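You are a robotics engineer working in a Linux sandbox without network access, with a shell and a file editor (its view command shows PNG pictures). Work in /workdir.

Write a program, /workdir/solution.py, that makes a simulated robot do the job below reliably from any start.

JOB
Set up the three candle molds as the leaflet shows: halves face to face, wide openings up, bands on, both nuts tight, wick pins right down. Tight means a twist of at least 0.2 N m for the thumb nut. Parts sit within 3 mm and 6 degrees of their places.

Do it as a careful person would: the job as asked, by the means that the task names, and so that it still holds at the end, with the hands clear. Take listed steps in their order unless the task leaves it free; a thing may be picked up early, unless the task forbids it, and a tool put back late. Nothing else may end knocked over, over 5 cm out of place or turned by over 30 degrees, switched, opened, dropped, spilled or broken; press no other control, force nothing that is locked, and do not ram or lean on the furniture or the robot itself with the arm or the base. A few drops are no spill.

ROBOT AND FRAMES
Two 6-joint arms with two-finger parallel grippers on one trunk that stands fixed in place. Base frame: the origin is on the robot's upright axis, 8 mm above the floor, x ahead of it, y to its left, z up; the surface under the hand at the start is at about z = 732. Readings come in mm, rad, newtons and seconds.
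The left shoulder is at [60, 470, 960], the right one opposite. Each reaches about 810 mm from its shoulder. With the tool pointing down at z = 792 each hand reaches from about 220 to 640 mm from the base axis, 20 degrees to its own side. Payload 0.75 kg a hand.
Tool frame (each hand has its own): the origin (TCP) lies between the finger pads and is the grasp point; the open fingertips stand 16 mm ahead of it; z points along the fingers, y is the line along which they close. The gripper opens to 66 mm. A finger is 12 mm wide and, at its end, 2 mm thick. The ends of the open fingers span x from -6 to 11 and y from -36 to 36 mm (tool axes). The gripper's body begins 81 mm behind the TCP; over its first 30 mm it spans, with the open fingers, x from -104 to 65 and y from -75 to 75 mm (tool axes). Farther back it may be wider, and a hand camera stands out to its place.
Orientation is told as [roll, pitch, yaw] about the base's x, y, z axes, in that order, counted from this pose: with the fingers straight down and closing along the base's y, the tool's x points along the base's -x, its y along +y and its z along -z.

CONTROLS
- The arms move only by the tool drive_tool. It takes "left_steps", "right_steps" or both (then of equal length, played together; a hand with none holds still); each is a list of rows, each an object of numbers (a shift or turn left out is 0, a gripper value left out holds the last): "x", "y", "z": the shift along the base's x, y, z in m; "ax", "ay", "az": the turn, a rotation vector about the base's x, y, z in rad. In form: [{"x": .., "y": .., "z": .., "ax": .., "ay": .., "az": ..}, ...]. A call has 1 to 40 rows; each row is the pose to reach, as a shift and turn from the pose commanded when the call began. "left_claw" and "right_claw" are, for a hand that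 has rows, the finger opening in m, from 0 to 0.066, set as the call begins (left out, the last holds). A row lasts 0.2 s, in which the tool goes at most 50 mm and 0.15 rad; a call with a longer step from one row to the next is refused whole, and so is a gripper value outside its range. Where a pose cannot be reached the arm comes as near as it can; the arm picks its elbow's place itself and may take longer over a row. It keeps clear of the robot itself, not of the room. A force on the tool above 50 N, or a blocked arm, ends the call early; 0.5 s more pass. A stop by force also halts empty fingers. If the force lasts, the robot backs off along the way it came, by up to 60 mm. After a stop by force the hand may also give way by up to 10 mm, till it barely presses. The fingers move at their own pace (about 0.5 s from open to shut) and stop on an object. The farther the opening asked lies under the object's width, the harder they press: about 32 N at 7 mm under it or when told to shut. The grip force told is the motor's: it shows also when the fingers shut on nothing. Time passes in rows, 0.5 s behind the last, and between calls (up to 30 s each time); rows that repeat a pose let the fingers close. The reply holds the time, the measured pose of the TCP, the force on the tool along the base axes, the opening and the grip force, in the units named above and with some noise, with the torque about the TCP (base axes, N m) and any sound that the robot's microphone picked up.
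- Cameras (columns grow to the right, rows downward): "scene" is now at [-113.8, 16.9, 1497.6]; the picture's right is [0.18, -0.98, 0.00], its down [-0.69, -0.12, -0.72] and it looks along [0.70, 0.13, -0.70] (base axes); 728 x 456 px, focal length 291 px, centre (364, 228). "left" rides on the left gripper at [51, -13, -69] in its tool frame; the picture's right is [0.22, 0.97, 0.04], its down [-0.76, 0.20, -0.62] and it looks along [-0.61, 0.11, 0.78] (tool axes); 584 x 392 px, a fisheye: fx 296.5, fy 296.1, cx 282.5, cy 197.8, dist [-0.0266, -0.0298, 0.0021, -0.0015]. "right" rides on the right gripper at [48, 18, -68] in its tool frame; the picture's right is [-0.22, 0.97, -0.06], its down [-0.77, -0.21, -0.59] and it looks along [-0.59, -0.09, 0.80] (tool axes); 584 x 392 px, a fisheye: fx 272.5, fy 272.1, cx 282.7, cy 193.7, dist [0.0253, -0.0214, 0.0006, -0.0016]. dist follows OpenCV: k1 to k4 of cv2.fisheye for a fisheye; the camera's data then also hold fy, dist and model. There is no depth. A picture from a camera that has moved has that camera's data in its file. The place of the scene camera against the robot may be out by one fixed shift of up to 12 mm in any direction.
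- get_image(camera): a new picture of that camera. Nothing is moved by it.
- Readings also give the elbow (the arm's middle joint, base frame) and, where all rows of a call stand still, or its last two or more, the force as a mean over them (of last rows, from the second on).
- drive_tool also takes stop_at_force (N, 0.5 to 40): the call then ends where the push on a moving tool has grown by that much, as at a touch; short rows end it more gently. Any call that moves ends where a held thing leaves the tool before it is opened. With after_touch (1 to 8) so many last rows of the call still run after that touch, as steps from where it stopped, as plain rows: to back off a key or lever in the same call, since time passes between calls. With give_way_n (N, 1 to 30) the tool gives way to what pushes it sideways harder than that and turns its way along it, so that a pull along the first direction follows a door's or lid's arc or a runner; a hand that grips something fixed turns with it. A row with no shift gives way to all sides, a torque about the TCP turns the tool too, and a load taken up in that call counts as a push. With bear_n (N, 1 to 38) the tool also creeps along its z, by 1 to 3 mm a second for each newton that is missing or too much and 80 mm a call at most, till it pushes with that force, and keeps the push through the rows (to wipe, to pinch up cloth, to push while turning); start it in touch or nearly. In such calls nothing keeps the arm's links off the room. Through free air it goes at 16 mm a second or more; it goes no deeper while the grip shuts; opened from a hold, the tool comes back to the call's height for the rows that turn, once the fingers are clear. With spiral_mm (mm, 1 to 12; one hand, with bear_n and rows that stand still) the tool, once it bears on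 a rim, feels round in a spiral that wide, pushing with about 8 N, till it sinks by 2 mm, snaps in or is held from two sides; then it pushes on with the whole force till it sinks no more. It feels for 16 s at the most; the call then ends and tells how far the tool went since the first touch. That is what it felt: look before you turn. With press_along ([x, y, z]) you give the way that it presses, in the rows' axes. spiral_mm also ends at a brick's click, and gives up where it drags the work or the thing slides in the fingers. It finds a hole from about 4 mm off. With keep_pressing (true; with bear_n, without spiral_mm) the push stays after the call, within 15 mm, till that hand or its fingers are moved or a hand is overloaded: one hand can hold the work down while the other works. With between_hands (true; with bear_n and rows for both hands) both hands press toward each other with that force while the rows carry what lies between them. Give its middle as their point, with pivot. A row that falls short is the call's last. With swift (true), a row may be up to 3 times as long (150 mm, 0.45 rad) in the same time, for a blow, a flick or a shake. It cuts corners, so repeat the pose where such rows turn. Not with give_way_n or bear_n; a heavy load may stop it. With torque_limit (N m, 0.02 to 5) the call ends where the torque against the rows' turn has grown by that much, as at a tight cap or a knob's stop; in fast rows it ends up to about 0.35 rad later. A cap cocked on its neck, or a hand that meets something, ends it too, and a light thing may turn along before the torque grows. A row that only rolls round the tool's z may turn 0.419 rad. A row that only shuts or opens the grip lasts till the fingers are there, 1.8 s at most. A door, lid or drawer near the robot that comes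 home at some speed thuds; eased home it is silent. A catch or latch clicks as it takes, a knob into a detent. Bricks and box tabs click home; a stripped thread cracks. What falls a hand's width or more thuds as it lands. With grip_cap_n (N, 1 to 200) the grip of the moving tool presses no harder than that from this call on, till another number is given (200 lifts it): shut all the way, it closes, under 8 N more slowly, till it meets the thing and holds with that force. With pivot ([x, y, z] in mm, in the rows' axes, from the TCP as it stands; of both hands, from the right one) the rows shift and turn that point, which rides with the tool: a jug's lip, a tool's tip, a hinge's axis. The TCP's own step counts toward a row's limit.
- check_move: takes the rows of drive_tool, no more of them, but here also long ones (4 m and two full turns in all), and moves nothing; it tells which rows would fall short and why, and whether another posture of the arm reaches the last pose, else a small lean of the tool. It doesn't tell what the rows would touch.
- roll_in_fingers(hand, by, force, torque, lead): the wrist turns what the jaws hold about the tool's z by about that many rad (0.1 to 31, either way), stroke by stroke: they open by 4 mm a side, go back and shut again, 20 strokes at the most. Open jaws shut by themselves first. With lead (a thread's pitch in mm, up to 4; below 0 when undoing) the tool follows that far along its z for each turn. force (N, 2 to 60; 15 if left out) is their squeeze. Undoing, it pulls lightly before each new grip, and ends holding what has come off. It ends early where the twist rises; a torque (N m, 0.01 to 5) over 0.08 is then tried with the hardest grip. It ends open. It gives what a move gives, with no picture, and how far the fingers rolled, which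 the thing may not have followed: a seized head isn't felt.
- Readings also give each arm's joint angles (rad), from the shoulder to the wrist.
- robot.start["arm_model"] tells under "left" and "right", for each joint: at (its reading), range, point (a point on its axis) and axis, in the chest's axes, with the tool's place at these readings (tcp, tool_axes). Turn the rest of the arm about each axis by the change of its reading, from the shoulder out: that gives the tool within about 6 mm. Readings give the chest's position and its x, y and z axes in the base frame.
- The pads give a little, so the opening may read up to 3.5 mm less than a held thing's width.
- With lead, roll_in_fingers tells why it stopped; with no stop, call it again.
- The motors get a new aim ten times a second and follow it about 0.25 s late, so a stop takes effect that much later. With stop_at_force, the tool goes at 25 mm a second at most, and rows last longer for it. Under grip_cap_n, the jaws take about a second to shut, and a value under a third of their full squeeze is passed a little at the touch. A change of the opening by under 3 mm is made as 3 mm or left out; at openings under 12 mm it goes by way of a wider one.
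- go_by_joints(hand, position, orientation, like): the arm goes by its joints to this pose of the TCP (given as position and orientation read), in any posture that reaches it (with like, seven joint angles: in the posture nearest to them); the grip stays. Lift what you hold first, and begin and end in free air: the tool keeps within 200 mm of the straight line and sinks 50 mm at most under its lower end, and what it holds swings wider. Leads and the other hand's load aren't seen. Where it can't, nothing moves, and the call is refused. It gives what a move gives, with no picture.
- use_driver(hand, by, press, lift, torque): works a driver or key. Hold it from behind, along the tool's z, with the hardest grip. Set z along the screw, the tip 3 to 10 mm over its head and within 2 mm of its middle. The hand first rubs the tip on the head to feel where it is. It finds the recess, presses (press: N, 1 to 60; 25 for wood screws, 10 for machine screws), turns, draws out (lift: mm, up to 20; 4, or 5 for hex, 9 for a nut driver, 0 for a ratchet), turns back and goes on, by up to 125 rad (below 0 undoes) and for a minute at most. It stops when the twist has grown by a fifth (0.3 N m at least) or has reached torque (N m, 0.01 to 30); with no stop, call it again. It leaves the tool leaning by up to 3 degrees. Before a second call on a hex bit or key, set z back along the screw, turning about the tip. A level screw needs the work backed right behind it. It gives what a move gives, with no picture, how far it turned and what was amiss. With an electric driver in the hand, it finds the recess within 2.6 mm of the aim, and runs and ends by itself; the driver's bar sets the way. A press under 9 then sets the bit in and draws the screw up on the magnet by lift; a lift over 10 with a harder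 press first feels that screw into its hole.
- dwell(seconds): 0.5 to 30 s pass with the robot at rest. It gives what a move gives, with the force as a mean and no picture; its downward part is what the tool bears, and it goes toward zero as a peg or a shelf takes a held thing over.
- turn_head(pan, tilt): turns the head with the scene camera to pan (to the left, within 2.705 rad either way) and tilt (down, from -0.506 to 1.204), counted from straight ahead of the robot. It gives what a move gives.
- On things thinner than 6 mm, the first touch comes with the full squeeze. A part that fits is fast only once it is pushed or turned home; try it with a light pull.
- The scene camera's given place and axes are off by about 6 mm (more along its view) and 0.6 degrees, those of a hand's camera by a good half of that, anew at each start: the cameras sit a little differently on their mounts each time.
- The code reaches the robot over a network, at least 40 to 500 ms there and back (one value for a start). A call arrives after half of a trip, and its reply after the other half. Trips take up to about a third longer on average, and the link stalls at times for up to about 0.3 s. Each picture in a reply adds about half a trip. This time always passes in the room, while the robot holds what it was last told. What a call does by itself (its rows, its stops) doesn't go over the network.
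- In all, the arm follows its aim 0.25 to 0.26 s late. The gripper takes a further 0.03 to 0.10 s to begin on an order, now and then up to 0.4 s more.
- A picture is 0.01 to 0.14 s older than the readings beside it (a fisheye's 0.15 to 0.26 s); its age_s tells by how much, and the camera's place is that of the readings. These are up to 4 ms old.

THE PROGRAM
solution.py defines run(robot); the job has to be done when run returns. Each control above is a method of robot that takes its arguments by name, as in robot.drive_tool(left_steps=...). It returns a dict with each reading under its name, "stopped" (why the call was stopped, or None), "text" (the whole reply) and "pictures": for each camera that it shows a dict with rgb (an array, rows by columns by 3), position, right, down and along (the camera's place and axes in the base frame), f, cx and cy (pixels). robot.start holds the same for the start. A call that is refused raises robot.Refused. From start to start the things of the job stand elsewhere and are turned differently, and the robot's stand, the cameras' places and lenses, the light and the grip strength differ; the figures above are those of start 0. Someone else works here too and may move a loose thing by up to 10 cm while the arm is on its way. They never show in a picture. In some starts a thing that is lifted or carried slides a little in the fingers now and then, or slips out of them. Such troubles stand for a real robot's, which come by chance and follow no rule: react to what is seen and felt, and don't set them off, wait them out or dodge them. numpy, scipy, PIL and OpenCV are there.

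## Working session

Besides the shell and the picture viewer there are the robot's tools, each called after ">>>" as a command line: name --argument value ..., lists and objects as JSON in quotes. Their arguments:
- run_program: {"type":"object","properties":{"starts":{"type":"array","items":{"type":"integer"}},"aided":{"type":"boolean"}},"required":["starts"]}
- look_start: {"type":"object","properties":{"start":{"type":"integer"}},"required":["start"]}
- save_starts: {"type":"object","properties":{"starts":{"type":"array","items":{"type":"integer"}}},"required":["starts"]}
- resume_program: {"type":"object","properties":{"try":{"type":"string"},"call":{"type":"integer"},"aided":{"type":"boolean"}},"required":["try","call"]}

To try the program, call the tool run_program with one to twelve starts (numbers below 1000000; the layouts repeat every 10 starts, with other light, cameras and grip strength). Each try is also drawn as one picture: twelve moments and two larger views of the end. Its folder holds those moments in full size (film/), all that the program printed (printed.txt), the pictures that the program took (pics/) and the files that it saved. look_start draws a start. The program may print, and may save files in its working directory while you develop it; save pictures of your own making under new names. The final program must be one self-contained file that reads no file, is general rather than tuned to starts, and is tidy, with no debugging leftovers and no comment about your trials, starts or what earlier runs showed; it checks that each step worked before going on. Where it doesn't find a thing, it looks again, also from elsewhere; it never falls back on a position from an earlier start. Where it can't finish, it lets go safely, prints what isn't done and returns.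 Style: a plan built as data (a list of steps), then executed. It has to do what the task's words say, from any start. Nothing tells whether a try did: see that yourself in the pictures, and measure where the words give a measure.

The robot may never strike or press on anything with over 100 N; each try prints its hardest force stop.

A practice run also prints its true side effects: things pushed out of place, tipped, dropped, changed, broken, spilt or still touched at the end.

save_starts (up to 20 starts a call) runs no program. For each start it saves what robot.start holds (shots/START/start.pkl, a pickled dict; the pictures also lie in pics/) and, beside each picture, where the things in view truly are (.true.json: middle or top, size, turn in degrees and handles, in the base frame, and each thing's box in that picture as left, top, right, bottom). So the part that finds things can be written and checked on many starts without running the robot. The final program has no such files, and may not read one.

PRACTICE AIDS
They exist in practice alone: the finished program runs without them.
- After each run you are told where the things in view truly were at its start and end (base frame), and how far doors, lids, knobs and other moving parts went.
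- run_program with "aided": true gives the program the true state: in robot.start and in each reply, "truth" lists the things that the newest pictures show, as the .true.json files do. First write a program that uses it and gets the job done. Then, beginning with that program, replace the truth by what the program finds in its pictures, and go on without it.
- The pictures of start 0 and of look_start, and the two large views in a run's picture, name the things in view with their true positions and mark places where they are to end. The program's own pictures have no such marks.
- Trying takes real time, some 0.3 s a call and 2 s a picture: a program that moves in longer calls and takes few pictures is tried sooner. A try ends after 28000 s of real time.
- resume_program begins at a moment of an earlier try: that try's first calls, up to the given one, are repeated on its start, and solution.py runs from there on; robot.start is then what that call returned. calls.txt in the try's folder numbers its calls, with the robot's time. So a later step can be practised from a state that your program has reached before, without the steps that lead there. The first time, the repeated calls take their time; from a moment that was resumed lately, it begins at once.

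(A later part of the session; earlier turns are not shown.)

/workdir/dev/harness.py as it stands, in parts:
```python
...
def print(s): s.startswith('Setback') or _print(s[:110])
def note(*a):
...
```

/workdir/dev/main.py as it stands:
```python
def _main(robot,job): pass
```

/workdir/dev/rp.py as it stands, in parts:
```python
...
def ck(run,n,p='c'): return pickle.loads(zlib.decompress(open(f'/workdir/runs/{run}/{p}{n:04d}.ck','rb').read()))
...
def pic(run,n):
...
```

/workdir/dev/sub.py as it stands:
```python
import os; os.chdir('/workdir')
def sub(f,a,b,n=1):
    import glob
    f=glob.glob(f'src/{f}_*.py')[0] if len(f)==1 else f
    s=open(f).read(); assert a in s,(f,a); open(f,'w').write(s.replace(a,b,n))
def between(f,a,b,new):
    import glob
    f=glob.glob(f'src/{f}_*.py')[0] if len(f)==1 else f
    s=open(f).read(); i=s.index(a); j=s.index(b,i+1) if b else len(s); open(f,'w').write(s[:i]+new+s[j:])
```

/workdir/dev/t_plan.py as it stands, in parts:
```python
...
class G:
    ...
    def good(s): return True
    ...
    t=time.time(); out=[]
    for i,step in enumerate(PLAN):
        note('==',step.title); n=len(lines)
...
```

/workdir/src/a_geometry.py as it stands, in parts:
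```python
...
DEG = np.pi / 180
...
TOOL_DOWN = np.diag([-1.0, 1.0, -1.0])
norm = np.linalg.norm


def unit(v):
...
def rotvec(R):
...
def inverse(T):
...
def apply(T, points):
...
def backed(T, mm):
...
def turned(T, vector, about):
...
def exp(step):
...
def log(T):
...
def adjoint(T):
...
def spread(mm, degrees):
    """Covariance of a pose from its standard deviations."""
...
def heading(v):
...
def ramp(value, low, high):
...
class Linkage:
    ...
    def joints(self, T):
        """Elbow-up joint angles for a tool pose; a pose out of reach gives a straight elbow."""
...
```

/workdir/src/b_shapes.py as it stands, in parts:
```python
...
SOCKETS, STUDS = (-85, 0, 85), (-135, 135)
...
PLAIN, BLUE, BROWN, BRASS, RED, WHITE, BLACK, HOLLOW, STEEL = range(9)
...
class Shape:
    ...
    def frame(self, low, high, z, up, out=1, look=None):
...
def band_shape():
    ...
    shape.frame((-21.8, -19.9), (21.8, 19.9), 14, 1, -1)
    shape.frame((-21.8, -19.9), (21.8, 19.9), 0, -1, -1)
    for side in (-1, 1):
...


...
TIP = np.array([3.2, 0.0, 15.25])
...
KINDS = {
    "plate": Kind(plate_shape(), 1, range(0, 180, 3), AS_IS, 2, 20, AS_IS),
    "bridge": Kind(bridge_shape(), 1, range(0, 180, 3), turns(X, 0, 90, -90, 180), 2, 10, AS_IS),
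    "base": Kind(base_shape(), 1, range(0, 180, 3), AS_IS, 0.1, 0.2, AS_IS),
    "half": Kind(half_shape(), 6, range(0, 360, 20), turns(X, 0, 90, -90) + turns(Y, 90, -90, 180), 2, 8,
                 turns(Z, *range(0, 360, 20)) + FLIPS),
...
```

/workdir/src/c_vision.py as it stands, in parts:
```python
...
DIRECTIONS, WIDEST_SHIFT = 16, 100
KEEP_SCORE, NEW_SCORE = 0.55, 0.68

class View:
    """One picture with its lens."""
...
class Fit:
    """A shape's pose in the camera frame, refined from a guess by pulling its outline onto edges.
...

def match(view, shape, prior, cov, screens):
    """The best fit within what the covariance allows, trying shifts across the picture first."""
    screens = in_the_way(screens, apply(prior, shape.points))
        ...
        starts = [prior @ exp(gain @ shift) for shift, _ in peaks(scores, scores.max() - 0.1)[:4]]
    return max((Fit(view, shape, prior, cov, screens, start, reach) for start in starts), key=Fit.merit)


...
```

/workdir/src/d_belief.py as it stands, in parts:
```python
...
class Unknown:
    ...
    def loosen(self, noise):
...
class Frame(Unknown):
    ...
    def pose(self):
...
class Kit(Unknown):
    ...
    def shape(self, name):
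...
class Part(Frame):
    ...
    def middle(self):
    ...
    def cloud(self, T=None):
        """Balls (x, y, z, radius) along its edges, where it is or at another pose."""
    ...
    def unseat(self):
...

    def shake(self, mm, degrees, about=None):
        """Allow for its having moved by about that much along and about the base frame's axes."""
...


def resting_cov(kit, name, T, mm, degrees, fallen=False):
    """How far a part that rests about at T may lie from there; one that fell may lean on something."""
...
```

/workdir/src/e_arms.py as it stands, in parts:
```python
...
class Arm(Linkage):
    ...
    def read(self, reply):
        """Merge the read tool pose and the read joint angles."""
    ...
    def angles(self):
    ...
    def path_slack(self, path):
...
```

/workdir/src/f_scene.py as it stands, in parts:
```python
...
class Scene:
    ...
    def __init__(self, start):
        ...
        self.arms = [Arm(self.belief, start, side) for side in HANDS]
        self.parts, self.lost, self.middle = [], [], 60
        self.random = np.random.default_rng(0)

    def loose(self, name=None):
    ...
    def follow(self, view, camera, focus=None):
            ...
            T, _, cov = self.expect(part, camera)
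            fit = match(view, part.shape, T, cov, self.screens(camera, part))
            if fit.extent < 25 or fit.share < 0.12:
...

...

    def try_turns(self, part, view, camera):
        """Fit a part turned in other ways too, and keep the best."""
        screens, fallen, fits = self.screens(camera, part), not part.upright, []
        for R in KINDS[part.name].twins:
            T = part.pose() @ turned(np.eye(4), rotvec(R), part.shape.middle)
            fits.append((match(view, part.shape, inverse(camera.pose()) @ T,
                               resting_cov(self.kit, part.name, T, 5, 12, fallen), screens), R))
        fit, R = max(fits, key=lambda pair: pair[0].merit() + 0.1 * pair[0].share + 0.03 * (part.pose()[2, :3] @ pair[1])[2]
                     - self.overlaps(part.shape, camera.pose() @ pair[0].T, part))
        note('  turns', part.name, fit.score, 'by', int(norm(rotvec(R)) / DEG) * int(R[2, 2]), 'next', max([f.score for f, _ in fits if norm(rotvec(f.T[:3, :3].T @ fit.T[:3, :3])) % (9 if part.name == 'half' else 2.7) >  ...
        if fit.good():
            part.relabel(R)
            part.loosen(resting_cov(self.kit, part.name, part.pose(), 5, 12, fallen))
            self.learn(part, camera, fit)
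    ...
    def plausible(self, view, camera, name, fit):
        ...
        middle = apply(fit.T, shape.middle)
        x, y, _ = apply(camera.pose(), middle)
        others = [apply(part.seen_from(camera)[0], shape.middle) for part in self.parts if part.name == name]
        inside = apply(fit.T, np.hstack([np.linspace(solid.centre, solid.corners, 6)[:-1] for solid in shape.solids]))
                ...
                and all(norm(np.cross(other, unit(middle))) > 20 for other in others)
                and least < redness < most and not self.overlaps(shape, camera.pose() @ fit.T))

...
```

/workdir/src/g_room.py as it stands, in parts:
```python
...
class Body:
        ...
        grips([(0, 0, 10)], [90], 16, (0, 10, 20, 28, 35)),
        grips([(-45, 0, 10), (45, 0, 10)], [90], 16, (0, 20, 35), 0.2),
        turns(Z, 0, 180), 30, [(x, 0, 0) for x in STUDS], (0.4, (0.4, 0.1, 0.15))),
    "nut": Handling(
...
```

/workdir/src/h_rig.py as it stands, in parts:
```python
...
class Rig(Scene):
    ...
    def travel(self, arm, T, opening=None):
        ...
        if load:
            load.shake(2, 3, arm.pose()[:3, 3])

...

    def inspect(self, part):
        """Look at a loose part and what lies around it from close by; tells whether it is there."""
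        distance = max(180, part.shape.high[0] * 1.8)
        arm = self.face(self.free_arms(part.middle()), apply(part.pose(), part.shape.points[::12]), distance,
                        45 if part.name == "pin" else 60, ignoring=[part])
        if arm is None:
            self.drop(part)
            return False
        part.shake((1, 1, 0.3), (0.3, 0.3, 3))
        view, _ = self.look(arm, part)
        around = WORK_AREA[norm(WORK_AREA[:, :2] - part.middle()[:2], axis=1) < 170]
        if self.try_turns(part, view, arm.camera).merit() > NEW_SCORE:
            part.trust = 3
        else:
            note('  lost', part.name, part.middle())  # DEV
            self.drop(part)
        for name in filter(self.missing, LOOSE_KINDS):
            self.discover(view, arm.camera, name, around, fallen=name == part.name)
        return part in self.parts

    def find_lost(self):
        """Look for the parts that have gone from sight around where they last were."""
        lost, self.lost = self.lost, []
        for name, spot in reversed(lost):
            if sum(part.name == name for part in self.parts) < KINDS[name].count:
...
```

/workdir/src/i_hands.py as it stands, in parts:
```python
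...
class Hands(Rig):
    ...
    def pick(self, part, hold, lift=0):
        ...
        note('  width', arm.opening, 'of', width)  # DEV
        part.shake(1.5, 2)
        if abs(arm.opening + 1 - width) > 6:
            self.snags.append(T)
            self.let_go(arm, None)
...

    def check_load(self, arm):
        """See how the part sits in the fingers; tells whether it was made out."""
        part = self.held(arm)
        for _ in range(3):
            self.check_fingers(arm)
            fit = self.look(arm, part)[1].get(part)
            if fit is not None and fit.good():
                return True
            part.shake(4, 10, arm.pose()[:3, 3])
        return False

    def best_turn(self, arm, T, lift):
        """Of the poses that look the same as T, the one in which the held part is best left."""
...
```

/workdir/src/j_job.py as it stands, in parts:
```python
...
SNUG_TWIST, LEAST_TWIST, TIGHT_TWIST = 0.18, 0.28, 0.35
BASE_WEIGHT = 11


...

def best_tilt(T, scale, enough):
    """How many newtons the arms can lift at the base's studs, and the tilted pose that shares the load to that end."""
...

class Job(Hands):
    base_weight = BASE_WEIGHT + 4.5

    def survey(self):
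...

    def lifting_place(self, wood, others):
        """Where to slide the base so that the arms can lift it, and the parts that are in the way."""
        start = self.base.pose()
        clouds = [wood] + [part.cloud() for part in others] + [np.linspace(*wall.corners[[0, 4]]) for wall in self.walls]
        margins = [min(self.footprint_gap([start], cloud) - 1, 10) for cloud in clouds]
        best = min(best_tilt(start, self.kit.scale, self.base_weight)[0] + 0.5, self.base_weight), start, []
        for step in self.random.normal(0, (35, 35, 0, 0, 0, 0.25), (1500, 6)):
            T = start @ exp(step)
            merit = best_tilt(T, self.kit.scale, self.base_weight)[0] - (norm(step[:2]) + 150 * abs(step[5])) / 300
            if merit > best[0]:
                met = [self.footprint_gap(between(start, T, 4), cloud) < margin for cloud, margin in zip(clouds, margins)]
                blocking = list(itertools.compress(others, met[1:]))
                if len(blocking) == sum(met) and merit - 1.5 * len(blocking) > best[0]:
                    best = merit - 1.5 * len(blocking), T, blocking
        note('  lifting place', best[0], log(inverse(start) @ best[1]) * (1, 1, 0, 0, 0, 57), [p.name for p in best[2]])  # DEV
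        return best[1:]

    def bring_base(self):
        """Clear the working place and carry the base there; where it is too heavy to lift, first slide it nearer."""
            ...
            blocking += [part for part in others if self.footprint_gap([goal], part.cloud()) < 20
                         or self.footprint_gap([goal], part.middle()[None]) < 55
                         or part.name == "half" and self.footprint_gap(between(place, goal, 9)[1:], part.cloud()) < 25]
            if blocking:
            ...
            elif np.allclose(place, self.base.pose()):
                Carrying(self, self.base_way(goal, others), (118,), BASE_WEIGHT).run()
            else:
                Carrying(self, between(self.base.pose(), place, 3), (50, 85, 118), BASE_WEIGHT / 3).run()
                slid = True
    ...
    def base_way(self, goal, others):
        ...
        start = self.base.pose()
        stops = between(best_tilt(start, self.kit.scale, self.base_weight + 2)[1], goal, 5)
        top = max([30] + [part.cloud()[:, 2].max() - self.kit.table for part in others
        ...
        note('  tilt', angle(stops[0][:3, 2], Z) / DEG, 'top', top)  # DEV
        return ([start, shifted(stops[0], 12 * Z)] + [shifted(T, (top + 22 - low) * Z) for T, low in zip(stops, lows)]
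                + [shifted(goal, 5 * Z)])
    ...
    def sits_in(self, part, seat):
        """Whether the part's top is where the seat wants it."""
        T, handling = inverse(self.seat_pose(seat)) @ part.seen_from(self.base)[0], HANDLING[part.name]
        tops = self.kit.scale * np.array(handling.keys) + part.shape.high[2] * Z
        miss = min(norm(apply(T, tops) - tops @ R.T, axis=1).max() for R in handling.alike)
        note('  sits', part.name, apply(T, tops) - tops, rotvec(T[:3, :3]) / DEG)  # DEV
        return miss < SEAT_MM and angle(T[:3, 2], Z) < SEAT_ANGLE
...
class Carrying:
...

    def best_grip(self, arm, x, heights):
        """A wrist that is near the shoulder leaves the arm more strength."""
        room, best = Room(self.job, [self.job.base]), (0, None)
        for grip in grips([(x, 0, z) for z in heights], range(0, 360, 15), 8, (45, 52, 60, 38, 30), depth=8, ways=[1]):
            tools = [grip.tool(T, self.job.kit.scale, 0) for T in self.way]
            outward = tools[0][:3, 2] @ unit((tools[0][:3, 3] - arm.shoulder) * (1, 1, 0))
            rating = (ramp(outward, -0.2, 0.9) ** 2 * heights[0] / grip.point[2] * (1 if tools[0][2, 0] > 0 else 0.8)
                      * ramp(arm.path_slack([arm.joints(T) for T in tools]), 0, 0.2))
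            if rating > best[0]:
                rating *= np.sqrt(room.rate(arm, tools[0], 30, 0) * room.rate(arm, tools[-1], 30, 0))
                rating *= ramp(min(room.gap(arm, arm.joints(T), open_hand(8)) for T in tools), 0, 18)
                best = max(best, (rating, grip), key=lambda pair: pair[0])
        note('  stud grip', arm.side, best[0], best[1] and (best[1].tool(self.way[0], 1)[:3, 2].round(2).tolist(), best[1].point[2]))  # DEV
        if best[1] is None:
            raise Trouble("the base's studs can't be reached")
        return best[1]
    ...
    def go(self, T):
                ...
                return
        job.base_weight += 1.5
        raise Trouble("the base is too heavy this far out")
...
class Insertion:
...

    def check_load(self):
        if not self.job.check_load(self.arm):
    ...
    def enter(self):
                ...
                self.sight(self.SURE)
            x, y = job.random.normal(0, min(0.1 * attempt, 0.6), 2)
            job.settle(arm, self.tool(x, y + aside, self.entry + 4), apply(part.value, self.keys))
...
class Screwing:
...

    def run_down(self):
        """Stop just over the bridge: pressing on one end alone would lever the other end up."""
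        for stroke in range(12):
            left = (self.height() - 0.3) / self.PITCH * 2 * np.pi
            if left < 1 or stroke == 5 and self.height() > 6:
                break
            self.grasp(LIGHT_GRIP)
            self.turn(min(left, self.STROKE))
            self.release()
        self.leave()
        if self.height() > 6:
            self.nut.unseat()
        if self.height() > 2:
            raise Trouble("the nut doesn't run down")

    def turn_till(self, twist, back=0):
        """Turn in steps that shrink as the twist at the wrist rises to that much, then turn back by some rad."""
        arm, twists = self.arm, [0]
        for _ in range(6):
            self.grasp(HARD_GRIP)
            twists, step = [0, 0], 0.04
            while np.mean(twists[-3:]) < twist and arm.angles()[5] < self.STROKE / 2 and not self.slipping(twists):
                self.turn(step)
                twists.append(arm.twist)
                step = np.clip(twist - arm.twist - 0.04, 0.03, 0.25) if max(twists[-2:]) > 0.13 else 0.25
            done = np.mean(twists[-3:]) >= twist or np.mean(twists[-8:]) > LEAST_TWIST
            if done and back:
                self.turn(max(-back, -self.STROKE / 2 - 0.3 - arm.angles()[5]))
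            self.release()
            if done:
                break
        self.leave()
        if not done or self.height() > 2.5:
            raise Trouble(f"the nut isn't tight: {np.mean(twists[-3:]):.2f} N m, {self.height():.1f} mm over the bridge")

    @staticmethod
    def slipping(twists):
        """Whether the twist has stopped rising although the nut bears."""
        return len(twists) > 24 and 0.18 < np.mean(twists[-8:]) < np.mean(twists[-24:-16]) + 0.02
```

View /workdir/v/a.png

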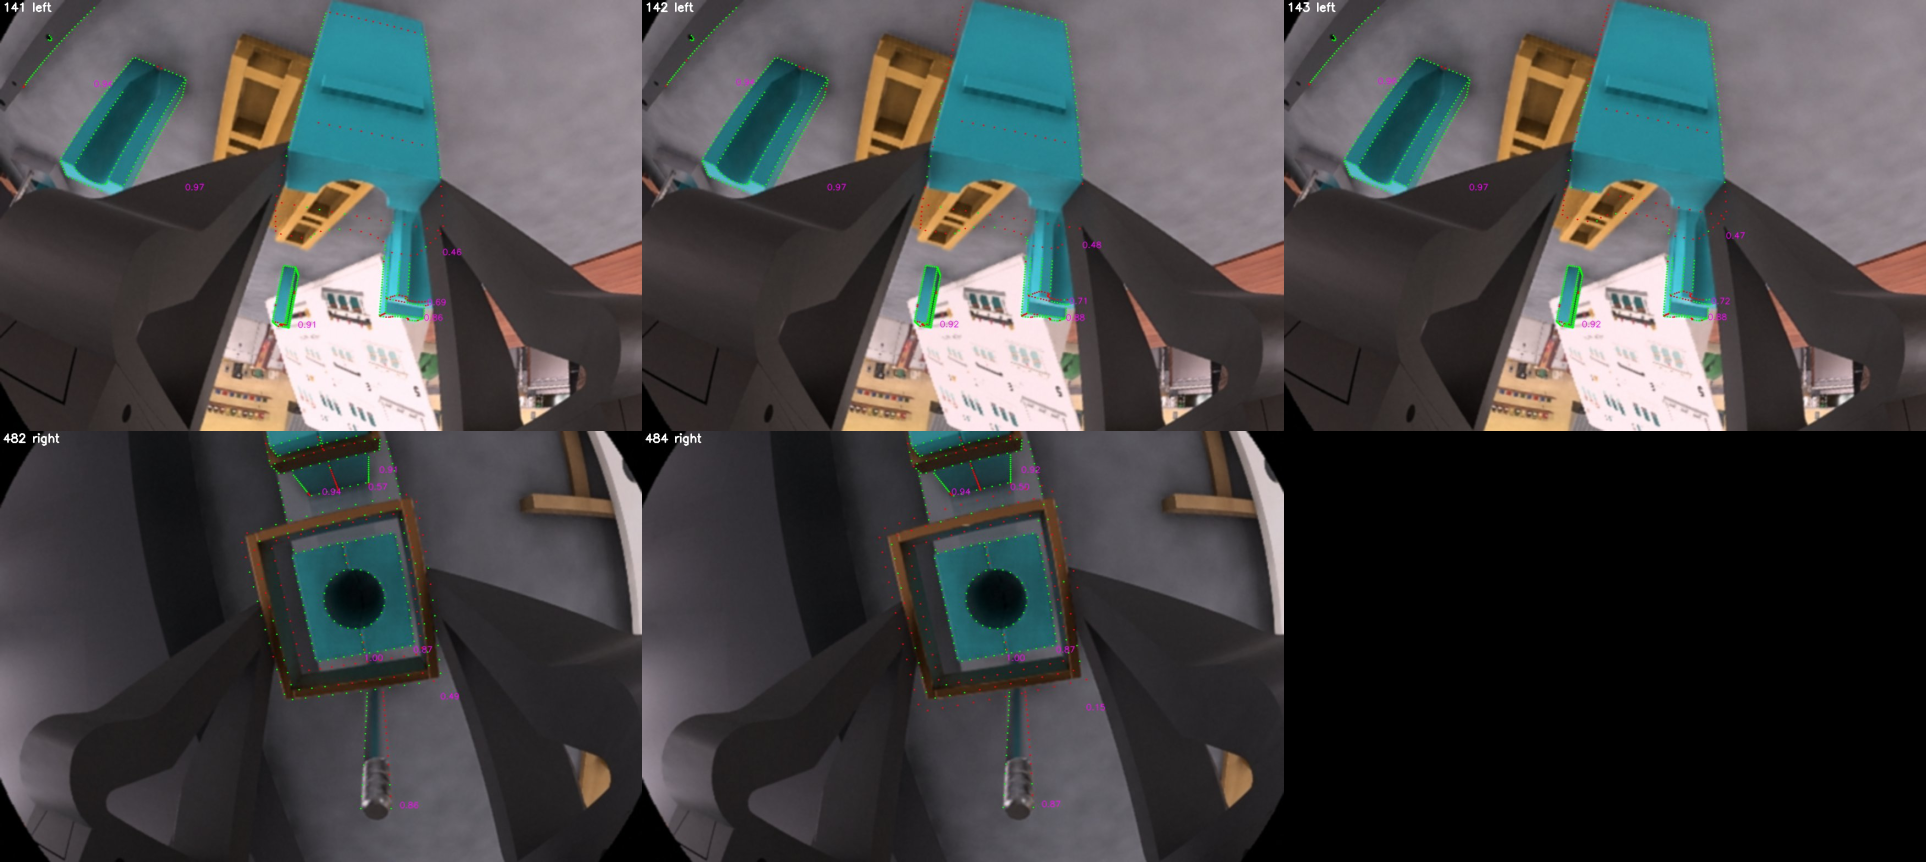

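```bash
cd /workdir && cat > /tmp/e5.py <<'EOF'
import sys; sys.path.insert(0,'dev')
from sub import sub,between
sub('a','norm = np.linalg.norm\n','norm = np.linalg.norm\nchance = np.random.default_rng(0)\n')
sub('f','        self.random = np.random.default_rng(0)\n','')
for f in 'hij':
    import glob; p=glob.glob(f'src/{f}_*')[0]; s=open(p).read().replace('self.random.','chance.').replace('job.random.','chance.'); open(p,'w').write(s)
sub('b','shape.frame((-21.8, -19.9), (21.8, 19.9), 0, -1, -1)','shape.frame((-21.8, -19.9), (21.8, 19.9), 0, -1, -1, PLAIN)')
sub('c','KEEP_SCORE, NEW_SCORE = 0.55, 0.68','KEEP_SCORE, NEW_SCORE, CLEAR_SCORE = 0.55, 0.68, 0.8')
sub('c','''def match(view, shape, prior, cov, screens):
    """The best fit within what the covariance allows, trying shifts across the picture first."""''','''def match(view, shape, prior, cov, screens, restarts=0):
    """The best fit within what the covariance allows: from shifts across the picture, then from random poses."""''')
sub('c','''    return max((Fit(view, shape, prior, cov, screens, start, reach) for start in starts), key=Fit.merit)
''','''    best = max((Fit(view, shape, prior, cov, screens, start, reach) for start in starts), key=Fit.merit)
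    for number, step in enumerate(chance.multivariate_normal(np.zeros(6), cov, restarts, check_valid="ignore")):
        if best.score > 0.95 - 0.3 * number / restarts:
            break
        start, width = (prior @ exp(step * (number > 0)), reach) if number % 2 == 0 else (best.T @ exp(step / 5), 3)
        best = max(best, Fit(view, shape, prior, cov, screens, start, width if number else 3), key=Fit.merit)
    return best
''')
sub('f','fit = match(view, part.shape, T, cov, self.screens(camera, part))','fit = match(view, part.shape, T, cov, self.screens(camera, part), 60 * (part is focus))')
between('f','    def try_turns','        note(','''    def try_turns(self, part, view, camera):
        """Fit a part turned in other ways too, and keep the best."""
        screens, fallen, fits = self.screens(camera, part), not part.upright, []
        twins = KINDS[part.name].twins
        for R in twins:
            T = part.pose() @ turned(np.eye(4), rotvec(R), part.shape.middle)
            fit = match(view, part.shape, inverse(camera.pose()) @ T,
                        resting_cov(self.kit, part.name, T, 4, 10, fallen), screens, 30 * (np.abs(R).max(0).min() > 0.99))
            fits.append((fit.merit() + 0.1 * fit.share + 0.03 * T[2, 2]
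                         - self.overlaps(part.shape, camera.pose() @ fit.T, part), fit, R))
        _, fit, R = max(fits, key=lambda entry: entry[0])
''')
sub('f',"for f, _ in fits if","for _, f, _ in fits if")
sub('f','part.loosen(resting_cov(self.kit, part.name, part.pose(), 5, 12, fallen))','part.loosen(resting_cov(self.kit, part.name, part.pose(), 4, 10, fallen))')
sub('f','self.parts, self.lost, self.middle = [], [], 60','self.parts, self.lost, self.mirages, self.middle = [], [], [], 60')
sub('f','''        x, y, _ = apply(camera.pose(), middle)
''','''        x, y, _ = place = apply(camera.pose(), middle)
''')
sub('f','''                and least < redness''','''                and sum(norm(place - mirage) < 25 for mirage in self.mirages) < 2
                and least < redness''')
sub('d','''    def shake(self''','''    def slip(self, mm, degrees):
        """Allow for its having slid and turned between the fingers that hold it."""
        A = adjoint(inverse(self.value) @ pose(TIP / 2))
        self.loosen(A @ spread(mm * np.array((1, 0.3, 1)), degrees * np.array((0.3, 1, 0.3))) @ A.T)

    def shake(self''')
sub('h','load.shake(2, 3, arm.pose()[:3, 3])','load.slip(3, 4)')
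between('h','    def inspect(self','    def find_lost','''    def inspect(self, part):
        """Look at a loose part from close by, at a doubtful one from two sides; tells whether it is there."""
        distance, blind = max(180, part.shape.high[0] * 1.8), 0 * X
        sure = part.trust > 1 and part.upright
        for slope in (45 if part.name == "pin" else 60, 42):
            arm = self.face(self.free_arms(part.middle()), apply(part.pose(), part.shape.points[::12]), distance,
                            slope, blind, [part])
            if arm is None:
                break
            part.shake((1, 1, 0.3), (0.3, 0.3, 3))
            view, _ = self.look(arm, part)
            fit = self.try_turns(part, view, arm.camera)
            if fit.good() and (sure or blind.any()):
                part.trust = 3
                return True
            if not (fit.good() or sure and fit.score > 0.4):
                break
            blind = unit((part.middle() - arm.camera.pose()[:3, 3]) * (1, 1, 0))
        note('  lost', part.name, part.middle())  # DEV
        self.mirages.append(part.middle())
        self.drop(part)
        return False

''')
between('i','    def check_load','    def best_turn','''    def check_load(self, arm):
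        """See how the part sits in the fingers; tells whether it was made out."""
        part = self.held(arm)
        for least in (CLEAR_SCORE, KEEP_SCORE, KEEP_SCORE):
            self.check_fingers(arm)
            fit = self.look(arm, part)[1].get(part)
            if fit and fit.good() and fit.score > least:
                return True
            part.slip(6, 12)
        return False

''')
sub('i','''        part.shake(1.5, 2)
        if abs(''','''        part.shake(1.5, 2)
        part.slip(2, 3)
        if abs(''')
sub('g','''        grips([(-45, 0, 10), (45, 0, 10)], [90], 16, (0, 20, 35), 0.2),''','''        grips([(-45, 0, 10), (45, 0, 10)], [90], 16, (0, 20, 35), 0.2)
        + grips([(-95, 0, 8), (95, 0, 8)], [90], 16, (0, 20, 35), 0.06),''')
sub('j','''        miss = min(norm(apply(T, tops) - tops @ R.T, axis=1).max() for R in handling.alike)
''','''        floor = (-np.inf, -np.inf, 0 if part.name == "nut" and T[2, 3] > -12 else -np.inf)
        miss = min(norm(np.maximum(apply(T, tops) - tops @ R.T, floor), axis=1).max() for R in handling.alike)
''')
sub('j','''"""Whether the part's top is where the seat wants it."""''','''"""Whether the part's top is where the seat wants it; a nut may be farther down its stud."""''')
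sub('j','''                         or self.footprint_gap([goal], part.middle()[None]) < 55
''','''                         or self.footprint_gap([goal], part.middle()[None]) < (80 if part.name == "bridge" else 55)
''')
between('j','    def run_down(self):\n        """Stop',None,'''    def run_down(self):
        """Stop just over the bridge: pressing on one end alone would lever the other end up."""
        stuck = max(self.height() - 2, 3)
        for stroke in range(12):
            left = (self.height() - 0.3) / self.PITCH * 2 * np.pi
            if left < 1 or stroke == 5 and self.height() > stuck:
                break
            self.grasp(LIGHT_GRIP)
            self.turn(min(left, self.STROKE))
            self.release()
        self.leave()
        if self.height() > stuck:
            self.nut.unseat()
        if self.height() > 2:
            raise Trouble("the nut doesn't run down")

    def stroke(self, twist):
        """Turn in steps that shrink as the twist at the wrist nears that much; gives the twist that was reached."""
        arm, twists, reached, step = self.arm, [0, 0], 0, 0.04
        while reached < twist and arm.angles()[5] < self.STROKE / 2:
            self.turn(step)
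            twists.append(arm.twist)
            reached = max(reached, np.mean(twists[-3:]), arm.twist - 0.1)
            if reached > LEAST_TWIST and arm.twist < reached - 0.07:
                break
            step = np.clip(twist - max(twists) - 0.05, 0.03, 0.25) if max(twists) > 0.13 else 0.25
        return reached

    def turn_till(self, twist, back=0):
        """Turn till the twist is that much, or nearly so where the fingers slip; then turn back by some rad."""
        for _ in range(5):
            self.grasp(HARD_GRIP)
            reached = self.stroke(twist)
            done = reached >= min(twist, LEAST_TWIST)
            if done and back:
                self.turn(max(-back, -self.STROKE / 2 - 0.3 - self.arm.angles()[5]))
            self.release()
            if done:
                break
        self.leave()
        if not done or self.height() > 2.5:
            raise Trouble(f"the nut isn't tight: {reached:.2f} N m, {self.height():.1f} mm over the bridge")
''')
between('j','def best_tilt','class Job','''def strength(reach, wrist_reach):
    """How many newtons a hand can lift with its fingers and its wrist that far out from the shoulder."""
    return (13400 - 16 * wrist_reach) / reach - 3


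def best_tilt(T, scale, enough):
    """How many newtons the arms can lift at the base's studs, and the tilted pose that shares the load to that end."""
    options = []
    for degrees in sorted(range(-18, 19, 3), key=abs):
        P = T @ turned(np.eye(4), degrees * DEG * Y, np.sign(degrees) * 150 * scale * X)
        studs = apply(P, scale * np.array([(x, 0, STUD_GRIP) for x in STUDS]))[:, :2]
        shares = norm(studs[::-1] - apply(P, 12 * Z)[:2], axis=1) / norm(studs[1] - studs[0])
        reaches = norm(studs - ((60, 470), (60, -470)), axis=1)
        options.append((min(*(strength(reaches, reaches - 140) / shares), enough), P))
    return max(options, key=lambda option: option[0])


''')
sub('j','BASE_WEIGHT = 11\n','BASE_WEIGHT, STUD_GRIP = 11.5, 110\n')
sub('j','    base_weight = BASE_WEIGHT + 4.5\n','    failed_lifts = 0\n')
between('j','    def lifting_place',"        note('  lifting",'''    def lifting_place(self, wood, others):
        """Where to slide the base so that the arms can lift it, and the parts that are in the way."""
        start, need = self.base.pose(), BASE_WEIGHT + 2 + 2 * self.failed_lifts
        bother = 1 / (1 + 3 * self.failed_lifts)
        clouds = [wood] + [part.cloud() for part in others] + [np.linspace(*wall.corners[[0, 4]]) for wall in self.walls]
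        margins = [min(self.footprint_gap([start], cloud) - 1, 3 + 7 * bother) for cloud in clouds]
        best = best_tilt(start, self.kit.scale, need)[0] + 0.4 * bother, start, []
        for size in np.geomspace(1, 0.1, 1500):
            T = (start if size > 0.5 else best[1]) @ exp(size * chance.normal(0, (45, 45, 0, 0, 0, 0.3)))
            step = log(inverse(start) @ T)
            merit = best_tilt(T, self.kit.scale, need)[0] - bother * (norm(step[:2]) + 150 * abs(step[5])) / 300
            if merit > best[0]:
                met = [self.footprint_gap(between(start, T, 4), cloud) < margin for cloud, margin in zip(clouds, margins)]
                blocking = list(itertools.compress(others, met[1:]))
                merit -= 1.5 * bother * len(blocking)
                if len(blocking) == sum(met) and merit > best[0]:
                    best = merit, T, blocking
''')
sub('j','''Carrying(self, self.base_way(goal, others), (118,), BASE_WEIGHT)''','''Carrying(self, self.base_way(goal, others), (STUD_GRIP,), BASE_WEIGHT)''')
sub('j','''(50, 85, 118), BASE_WEIGHT / 3)''','''(50, 85, STUD_GRIP), BASE_WEIGHT / 3)''')
sub('j','self.kit.scale, self.base_weight + 2)[1]','self.kit.scale, 1.6 * BASE_WEIGHT)[1]')
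sub('j','(top + 22 - low)','(top + 28 - low)')
sub('j','job.base_weight += 1.5','job.failed_lifts += 1')
between('j','    def best_grip',"        if best[1] is None:\n            raise Trouble(\"the base's",'''    def best_grip(self, arm, x, heights):
        """Of the grips that do for the whole way, the one that leaves the arm the most strength."""
        room, best = Room(self.job, [self.job.base]), (0, None)
        for grip in grips([(x, 0, z) for z in heights], range(0, 360, 10), 8, range(30, 80, 7), depth=8, ways=[1]):
            tools = [grip.tool(T, self.job.kit.scale, 0) for T in self.way]
            reaches = [norm((backed(tools[1], mm)[:3, 3] - arm.shoulder)[:2]) for mm in (0, arm.hand)]
            rating = (max(strength(*reaches), 1) * heights[0] / grip.point[2]
                      * ramp(arm.path_slack([arm.joints(T) for T in tools]), 0, 0.12))
            if rating > best[0]:
                path = [arm.joints(P) for T0, T1 in zip(tools, tools[1:]) for P in between(T0, T1, 3)]
                rating *= ramp(min(room.rate(arm, tools[0], 30, 0), room.rate(arm, tools[-1], 30, 0)), 0, 0.5)
                rating *= ramp(min(room.gap(arm, q, open_hand(8)) for q in path), 0, 15) * (arm.path_slack(path) > 0.05)
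                best = max(best, (rating, grip), key=lambda pair: pair[0])
        note('  stud grip', arm.side, best[0], best[1] and (best[1].tool(self.way[0], 1)[:3, 2].round(2).tolist(), best[1].point[2]))  # DEV
''')
EOF
python3 /tmp/e5.py; python3 dev/build.py; cat > /tmp/c.py <<'EOF'
import sys,time; sys.path.insert(0,'dev')
from rp import *
for run,n in (('024_start23',141),('024_start23',482)):
    for rep in range(4):
        j=ck(run,n,'l'); p=j.focus; v=View(pic(run,n)); t=time.time(); T=p.value; p.slip(2,3)
        f=j.follow(v,p.parent.camera,p)[p]; a=f.score; p.slip(6,12); f=j.follow(v,p.parent.camera,p)[p]; print(n,round(a,2),round(f.score,2),log(inverse(T)@p.value)*(1,1,1,57,57,57),round(time.time()-t,1))
for run,n in (('024_start27',381),('024_start27',385),('024_start23',445)):
    for rep in range(3):
        j=ck(run,n,'l'); j.mirages=[]; p=j.focus; v=View(pic(run,n)); t=time.time(); cam=j.arms[1].camera
        f=j.follow(v,cam,p)[p]; j.try_turns(p,v,cam); print('    ',round(f.score,2),p.middle(),round(heading(p.pose()[:,0])/DEG)%180,round(time.time()-t,1))
EOF
python3 /tmp/c.py
```

```text
2501 lines 123251 bytes
141 0.93 0.93 [ -2.13   0.72 -15.32  -0.25   0.97   0.42] 0.4
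141 0.93 0.93 [ -2.13   0.71 -15.33  -0.25   0.97   0.41] 0.4
141 0.51 0.93 [ -2.17   0.79 -15.23  -0.25   0.97   0.39] 0.5
141 0.75 0.93 [ -2.13   0.71 -15.33  -0.25   0.97   0.42] 0.4
482 0.96 0.96 [-0.   -0.03  0.03  0.2  -0.13 -0.  ] 0.2
482 0.96 0.96 [-0.   -0.03  0.03  0.2  -0.13 -0.  ] 0.2
482 0.96 0.96 [-0.   -0.03  0.03  0.2  -0.13 -0.  ] 0.2
482 0.96 0.96 [-0.   -0.03  0.03  0.2  -0.13 -0.  ] 0.2
  turns band 0.7129600746624515 by 0 next 0.639759830791448
     0.71 [535.14 -98.59 762.35] 43 0.6
  turns band 0.7069870965500439 by 0 next 0.6528016534696427
     0.75 [535.09 -98.69 762.69] 43 0.5
  turns band 0.7043976197406271 by 0 next 0.648830888599588
     0.78 [535.17 -98.58 762.4 ] 43 0.5
  turns band 0.7096719329560082 by 0 next 0.6431739981007857
     0.71 [535.14 -99.02 762.91] 43 0.6
  turns band 0.7098578355648706 by 0 next 0.6375884112771792
     0.71 [535.13 -99.03 762.94] 43 0.6
  turns band 0.7103701180286157 by 0 next 0.638635071209367
     0.71 [535.13 -99.03 762.93] 43 0.6
  turns band 0.6873818157242655 by 0 next 0.6059893291703581
     0.63 [ 516.63 -229.94  751.42] 42 0.7
  turns band 0.688432214735519 by 0 next 0.6053363514146606
     0.69 [ 516.72 -229.94  751.46] 42 0.7
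  turns band 0.6879093801612225 by 0 next 0.6070912201010924
     0.7 [ 516.58 -229.97  751.65] 42 0.7
```

```bash
cd /workdir && sed -i 's/    for i,step in enumerate(PLAN):/    for i,step in enumerate(PLAN[:int(__import__("os").environ.get("N",99))]):/; s/^if V:$/if V and step.seat:/' dev/t_plan.py && (N=2 timeout 550 python3 dev/t_plan.py -v 0 1 2 3 4 > /tmp/a.txt 2>&1 & N=2 timeout 550 python3 dev/t_plan.py -v 5 6 7 8 9 > /tmp/b.txt 2>&1; wait); cat /tmp/a.txt /tmp/b.txt | grep -v '==\|leaflet\|^ \[\|put down' | cut -c1-90
```

```text
  lifting place 13.42 [  3.  -21.    0.    0.    0.    0.6] []
pick bridge [372.  61. 752.] left rating 1.00 lean 0.00 width 15.36 camera below
  lifting place 13.43 [ -0.8 -21.9   0.    0.    0.   -0.2] []
  stud grip left 6.48 ([0.5, 0.07, -0.87], 50.0)
  stud grip right 4.78 ([0.61, 0.33, -0.72], 50.0)
  tilt 12.00 top 30
  stud grip left 7.06 ([0.56, -0.23, -0.8], 110.0)
  stud grip right 5.82 ([0.57, 0.18, -0.8], 110.0)
0 17 cpu 10 sim 185 pics 18  L1.00
  lifting place 13.15 [ 26.9 -73.4   0.    0.    0.   -9.9] []
  stud grip left 6.64 ([0.49, -0.6, -0.63], 50.0)
  stud grip right 4.37 ([0.8, 0.28, -0.53], 50.0)
  tilt 6.00 top 32.09
  stud grip left 7.05 ([0.68, -0.13, -0.72], 110.0)
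  stud grip right 6.72 ([0.4, 0.67, -0.63], 110.0)
1 17 cpu 7 sim 133 pics 12  
  lifting place 13.90 [0. 0. 0. 0. 0. 0.] []
pick half [262.  206.  783.9] left rating 1.00 lean 25.00 width 42.84 camera below
  lifting place 13.90 [0. 0. 0. 0. 0. 0.] []
pick half [281.   93.  783.9] left rating 1.00 lean 25.00 width 42.84 camera below
  lifting place 13.90 [0. 0. 0. 0. 0. 0.] []
pick bridge [ 364.  -127.   756.8] right rating 1.00 lean 0.00 width 16.32 camera below
  lifting place 13.90 [0. 0. 0. 0. 0. 0.] []
  tilt 0.00 top 30
  stud grip left 7.42 ([0.34, -0.77, -0.53], 110.0)
  stud grip right 7.36 ([0.75, 0.19, -0.63], 110.0)
2 17 cpu 11 sim 207 pics 25  L1.00+L1.00+R1.00
  lifting place 13.81 [0. 0. 0. 0. 0. 0.] []
pick bridge [327.  113.  753.2] left rating 1.00 lean 0.00 width 16.27 camera below
  lifting place 13.81 [0. 0. 0. 0. 0. 0.] []
  tilt 6.00 top 30
  stud grip left 6.87 ([0.77, -0.08, -0.63], 110.0)
  stud grip right 6.64 ([0.75, 0.19, -0.63], 110.0)
3 17 cpu 6 sim 115 pics 13  L1.00
  lifting place 11.06 [11.7 -6.3  0.   0.   0.  -8.2] []
pick bridge [296.  60. 749.] left rating 1.00 lean 0.00 width 15.95 camera below
  route merit 0.44 left [297.   57.  791.2] [443.2 696.  786.7] [ 290. -500. 1040.] 0 0 23
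  lifting place 10.48 [ 3.6 -5.8  0.   0.   0.  -7.6] []
  stud grip left 12.35 ([0.67, 0.19, -0.72], 50.0)
  stud grip right 2.93 ([0.63, 0.46, -0.63], 50.0)
  tilt 18.00 top 89.20
  stud grip left 10.39 ([0.69, 0.1, -0.72], 110.0)
  stud grip right 4.61 ([0.18, 0.89, -0.42], 110.0)
4 17 cpu 13 sim 187 pics 18  L1.00!
  lifting place 13.90 [0. 0. 0. 0. 0. 0.] []
pick bridge [317.   20.  748.2] right rating 1.00 lean 0.00 width 14.99 camera below
  lifting place 13.90 [0. 0. 0. 0. 0. 0.] []
pick nut [ 308.  -156.   742.1] right rating 1.00 lean 0.00 width 26.23 camera below
  lifting place 13.90 [0. 0. 0. 0. 0. 0.] []
  tilt 9.00 top 30
  stud grip left 7.58 ([0.68, -0.16, -0.72], 110.0)
  stud grip right 6.35 ([0.54, 0.27, -0.8], 110.0)
5 17 cpu 8 sim 158 pics 19  R1.00+R1.00
  lifting place 13.37 [ -1.1 -19.    0.    0.    0.    7.1] []
pick bridge [349.   27.  767.1] left rating 1.00 lean 0.00 width 16.11 camera below
  lifting place 13.37 [ -5.5 -18.7   0.    0.    0.    6.9] []
  stud grip left 7.70 ([0.43, -0.42, -0.8], 50.0)
  stud grip right 4.97 ([0.47, 0.7, -0.53], 50.0)
  tilt 18.00 top 30
  stud grip left 7.60 ([0.78, 0.04, -0.63], 110.0)
  stud grip right 6.16 ([0.39, 0.76, -0.53], 110.0)
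6 17 cpu 9 sim 177 pics 18  L1.00
  lifting place 12.69 [ 10.9 -15.6   0.    0.    0.    3.3] []
pick half [295.  128.  795.8] left rating 0.95 lean 15.00 width 45.08 camera below
  lifting place 12.67 [ 13.4 -19.9   0.    0.    0.    5.4] []
pick nut [348. -58. 755.] right rating 1.00 lean 0.00 width 30.05 camera below
  lifting place 12.73 [ 10.9 -12.3   0.    0.    0.    2.2] []
  stud grip left 8.50 ([0.67, -0.4, -0.63], 50.0)
  stud grip right 3.73 ([0.46, 0.52, -0.72], 50.0)
  tilt 18.00 top 34.41
  stud grip left 7.47 ([0.78, 0.02, -0.63], 110.0)
  stud grip right 5.38 ([0.68, 0.13, -0.72], 110.0)
7 17 cpu 15 sim 226 pics 24  L.95+R1.00
  lifting place 12.63 [ 18.7 -59.    0.    0.    0.    1.3] []
pick half [414. 198. 792.] left rating 1.00 lean 25.00 width 43.40 camera below
  lifting place 12.59 [ 21.4 -58.3   0.    0.    0.    1.9] []
pick bridge [364.  -50.  758.9] right rating 1.00 lean 0.00 width 16.53 camera below
  lifting place 12.63 [  8.4 -61.    0.    0.    0.    3.6] []
  stud grip left 7.39 ([0.5, -0.6, -0.63], 50.0)
  stud grip right 4.10 ([0.5, 0.6, -0.63], 50.0)
  tilt 15.00 top 30
  stud grip left 7.04 ([0.34, -0.78, -0.53], 110.0)
  stud grip right 5.47 ([0.78, 0.05, -0.63], 110.0)
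8 17 cpu 14 sim 230 pics 24  L1.00+R1.00
  lifting place 13.35 [ -2.3 -15.    0.    0.    0.    5. ] []
pick half [325. 171. 788.] left rating 0.95 lean 15.00 width 41.58 camera below
  lifting place 13.40 [ -5.2 -15.3   0.    0.    0.    4.3] []
pick nut [ 325.  -154.   749.9] right rating 1.00 lean 0.00 width 27.72 camera below
  lifting place 13.33 [  0.1 -15.2   0.    0.    0.    5.6] []
  stud grip left 7.71 ([0.68, -0.13, -0.72], 50.0)
  stud grip right 5.14 ([0.66, 0.23, -0.72], 50.0)
  tilt 12.00 top 32.74
  stud grip left 7.11 ([0.77, -0.07, -0.63], 110.0)
  stud grip right 5.95 ([0.77, 0.06, -0.63], 110.0)
9 17 cpu 15 sim 209 pics 24  L.95+R1.00
```

```bash
cd /workdir && ls && wc -l src/* && ls runs | tail -20 && cat dev/build.py
```

```text
dev
old
pics
runs
shots
solution.py
src
start0
v
   172 src/a_geometry.py
   233 src/b_shapes.py
   276 src/c_vision.py
   159 src/d_belief.py
   135 src/e_arms.py
   169 src/f_scene.py
   190 src/g_room.py
   206 src/h_rig.py
   241 src/i_hands.py
   569 src/j_job.py
    62 src/k_plan.py
  2412 total
018_start0
019_start0
020_start0
021_start21
021_start22
021_start24
021_start26
022_start0
023_start21
023_start22
023_start23
023_start24
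023_start26
023_start27
023_start28
023_start29
024_start21
024_start23
024_start27
024_start28
"""build.py [main=dev/x.py] [ck=runs/../cNNNN.ck] | final"""
import sys,base64,re; sys.path.insert(0,'/workdir/dev')
from load import source
a=dict(x.split('=') if '=' in x else (x,1) for x in sys.argv[1:]); s=source()
if 'final' in a: s=''.join(l for l in s.splitlines(True) if not l.rstrip().endswith('# DEV'))
else:
    s+='\n\n'+open('/workdir/dev/harness.py').read()+'\n'+open(a.get('main','/workdir/dev/main.py')).read()
    s+=f"\n_STEPS=[{a.get('steps','')}]"
    s+=f"\n_UNTIL={int(a.get('until',999))}\n"
    s+=f"_STATE={base64.b64encode(open(a['ck'],'rb').read())!r}\n_CALL={int(a['ck'][-7:-3])}\n" if 'ck' in a else '_STATE=None\n'
compile(s,'solution.py','exec'); open('/workdir/solution.py','w').write(s); print(len(s.splitlines()),'lines',len(s),'bytes')
```

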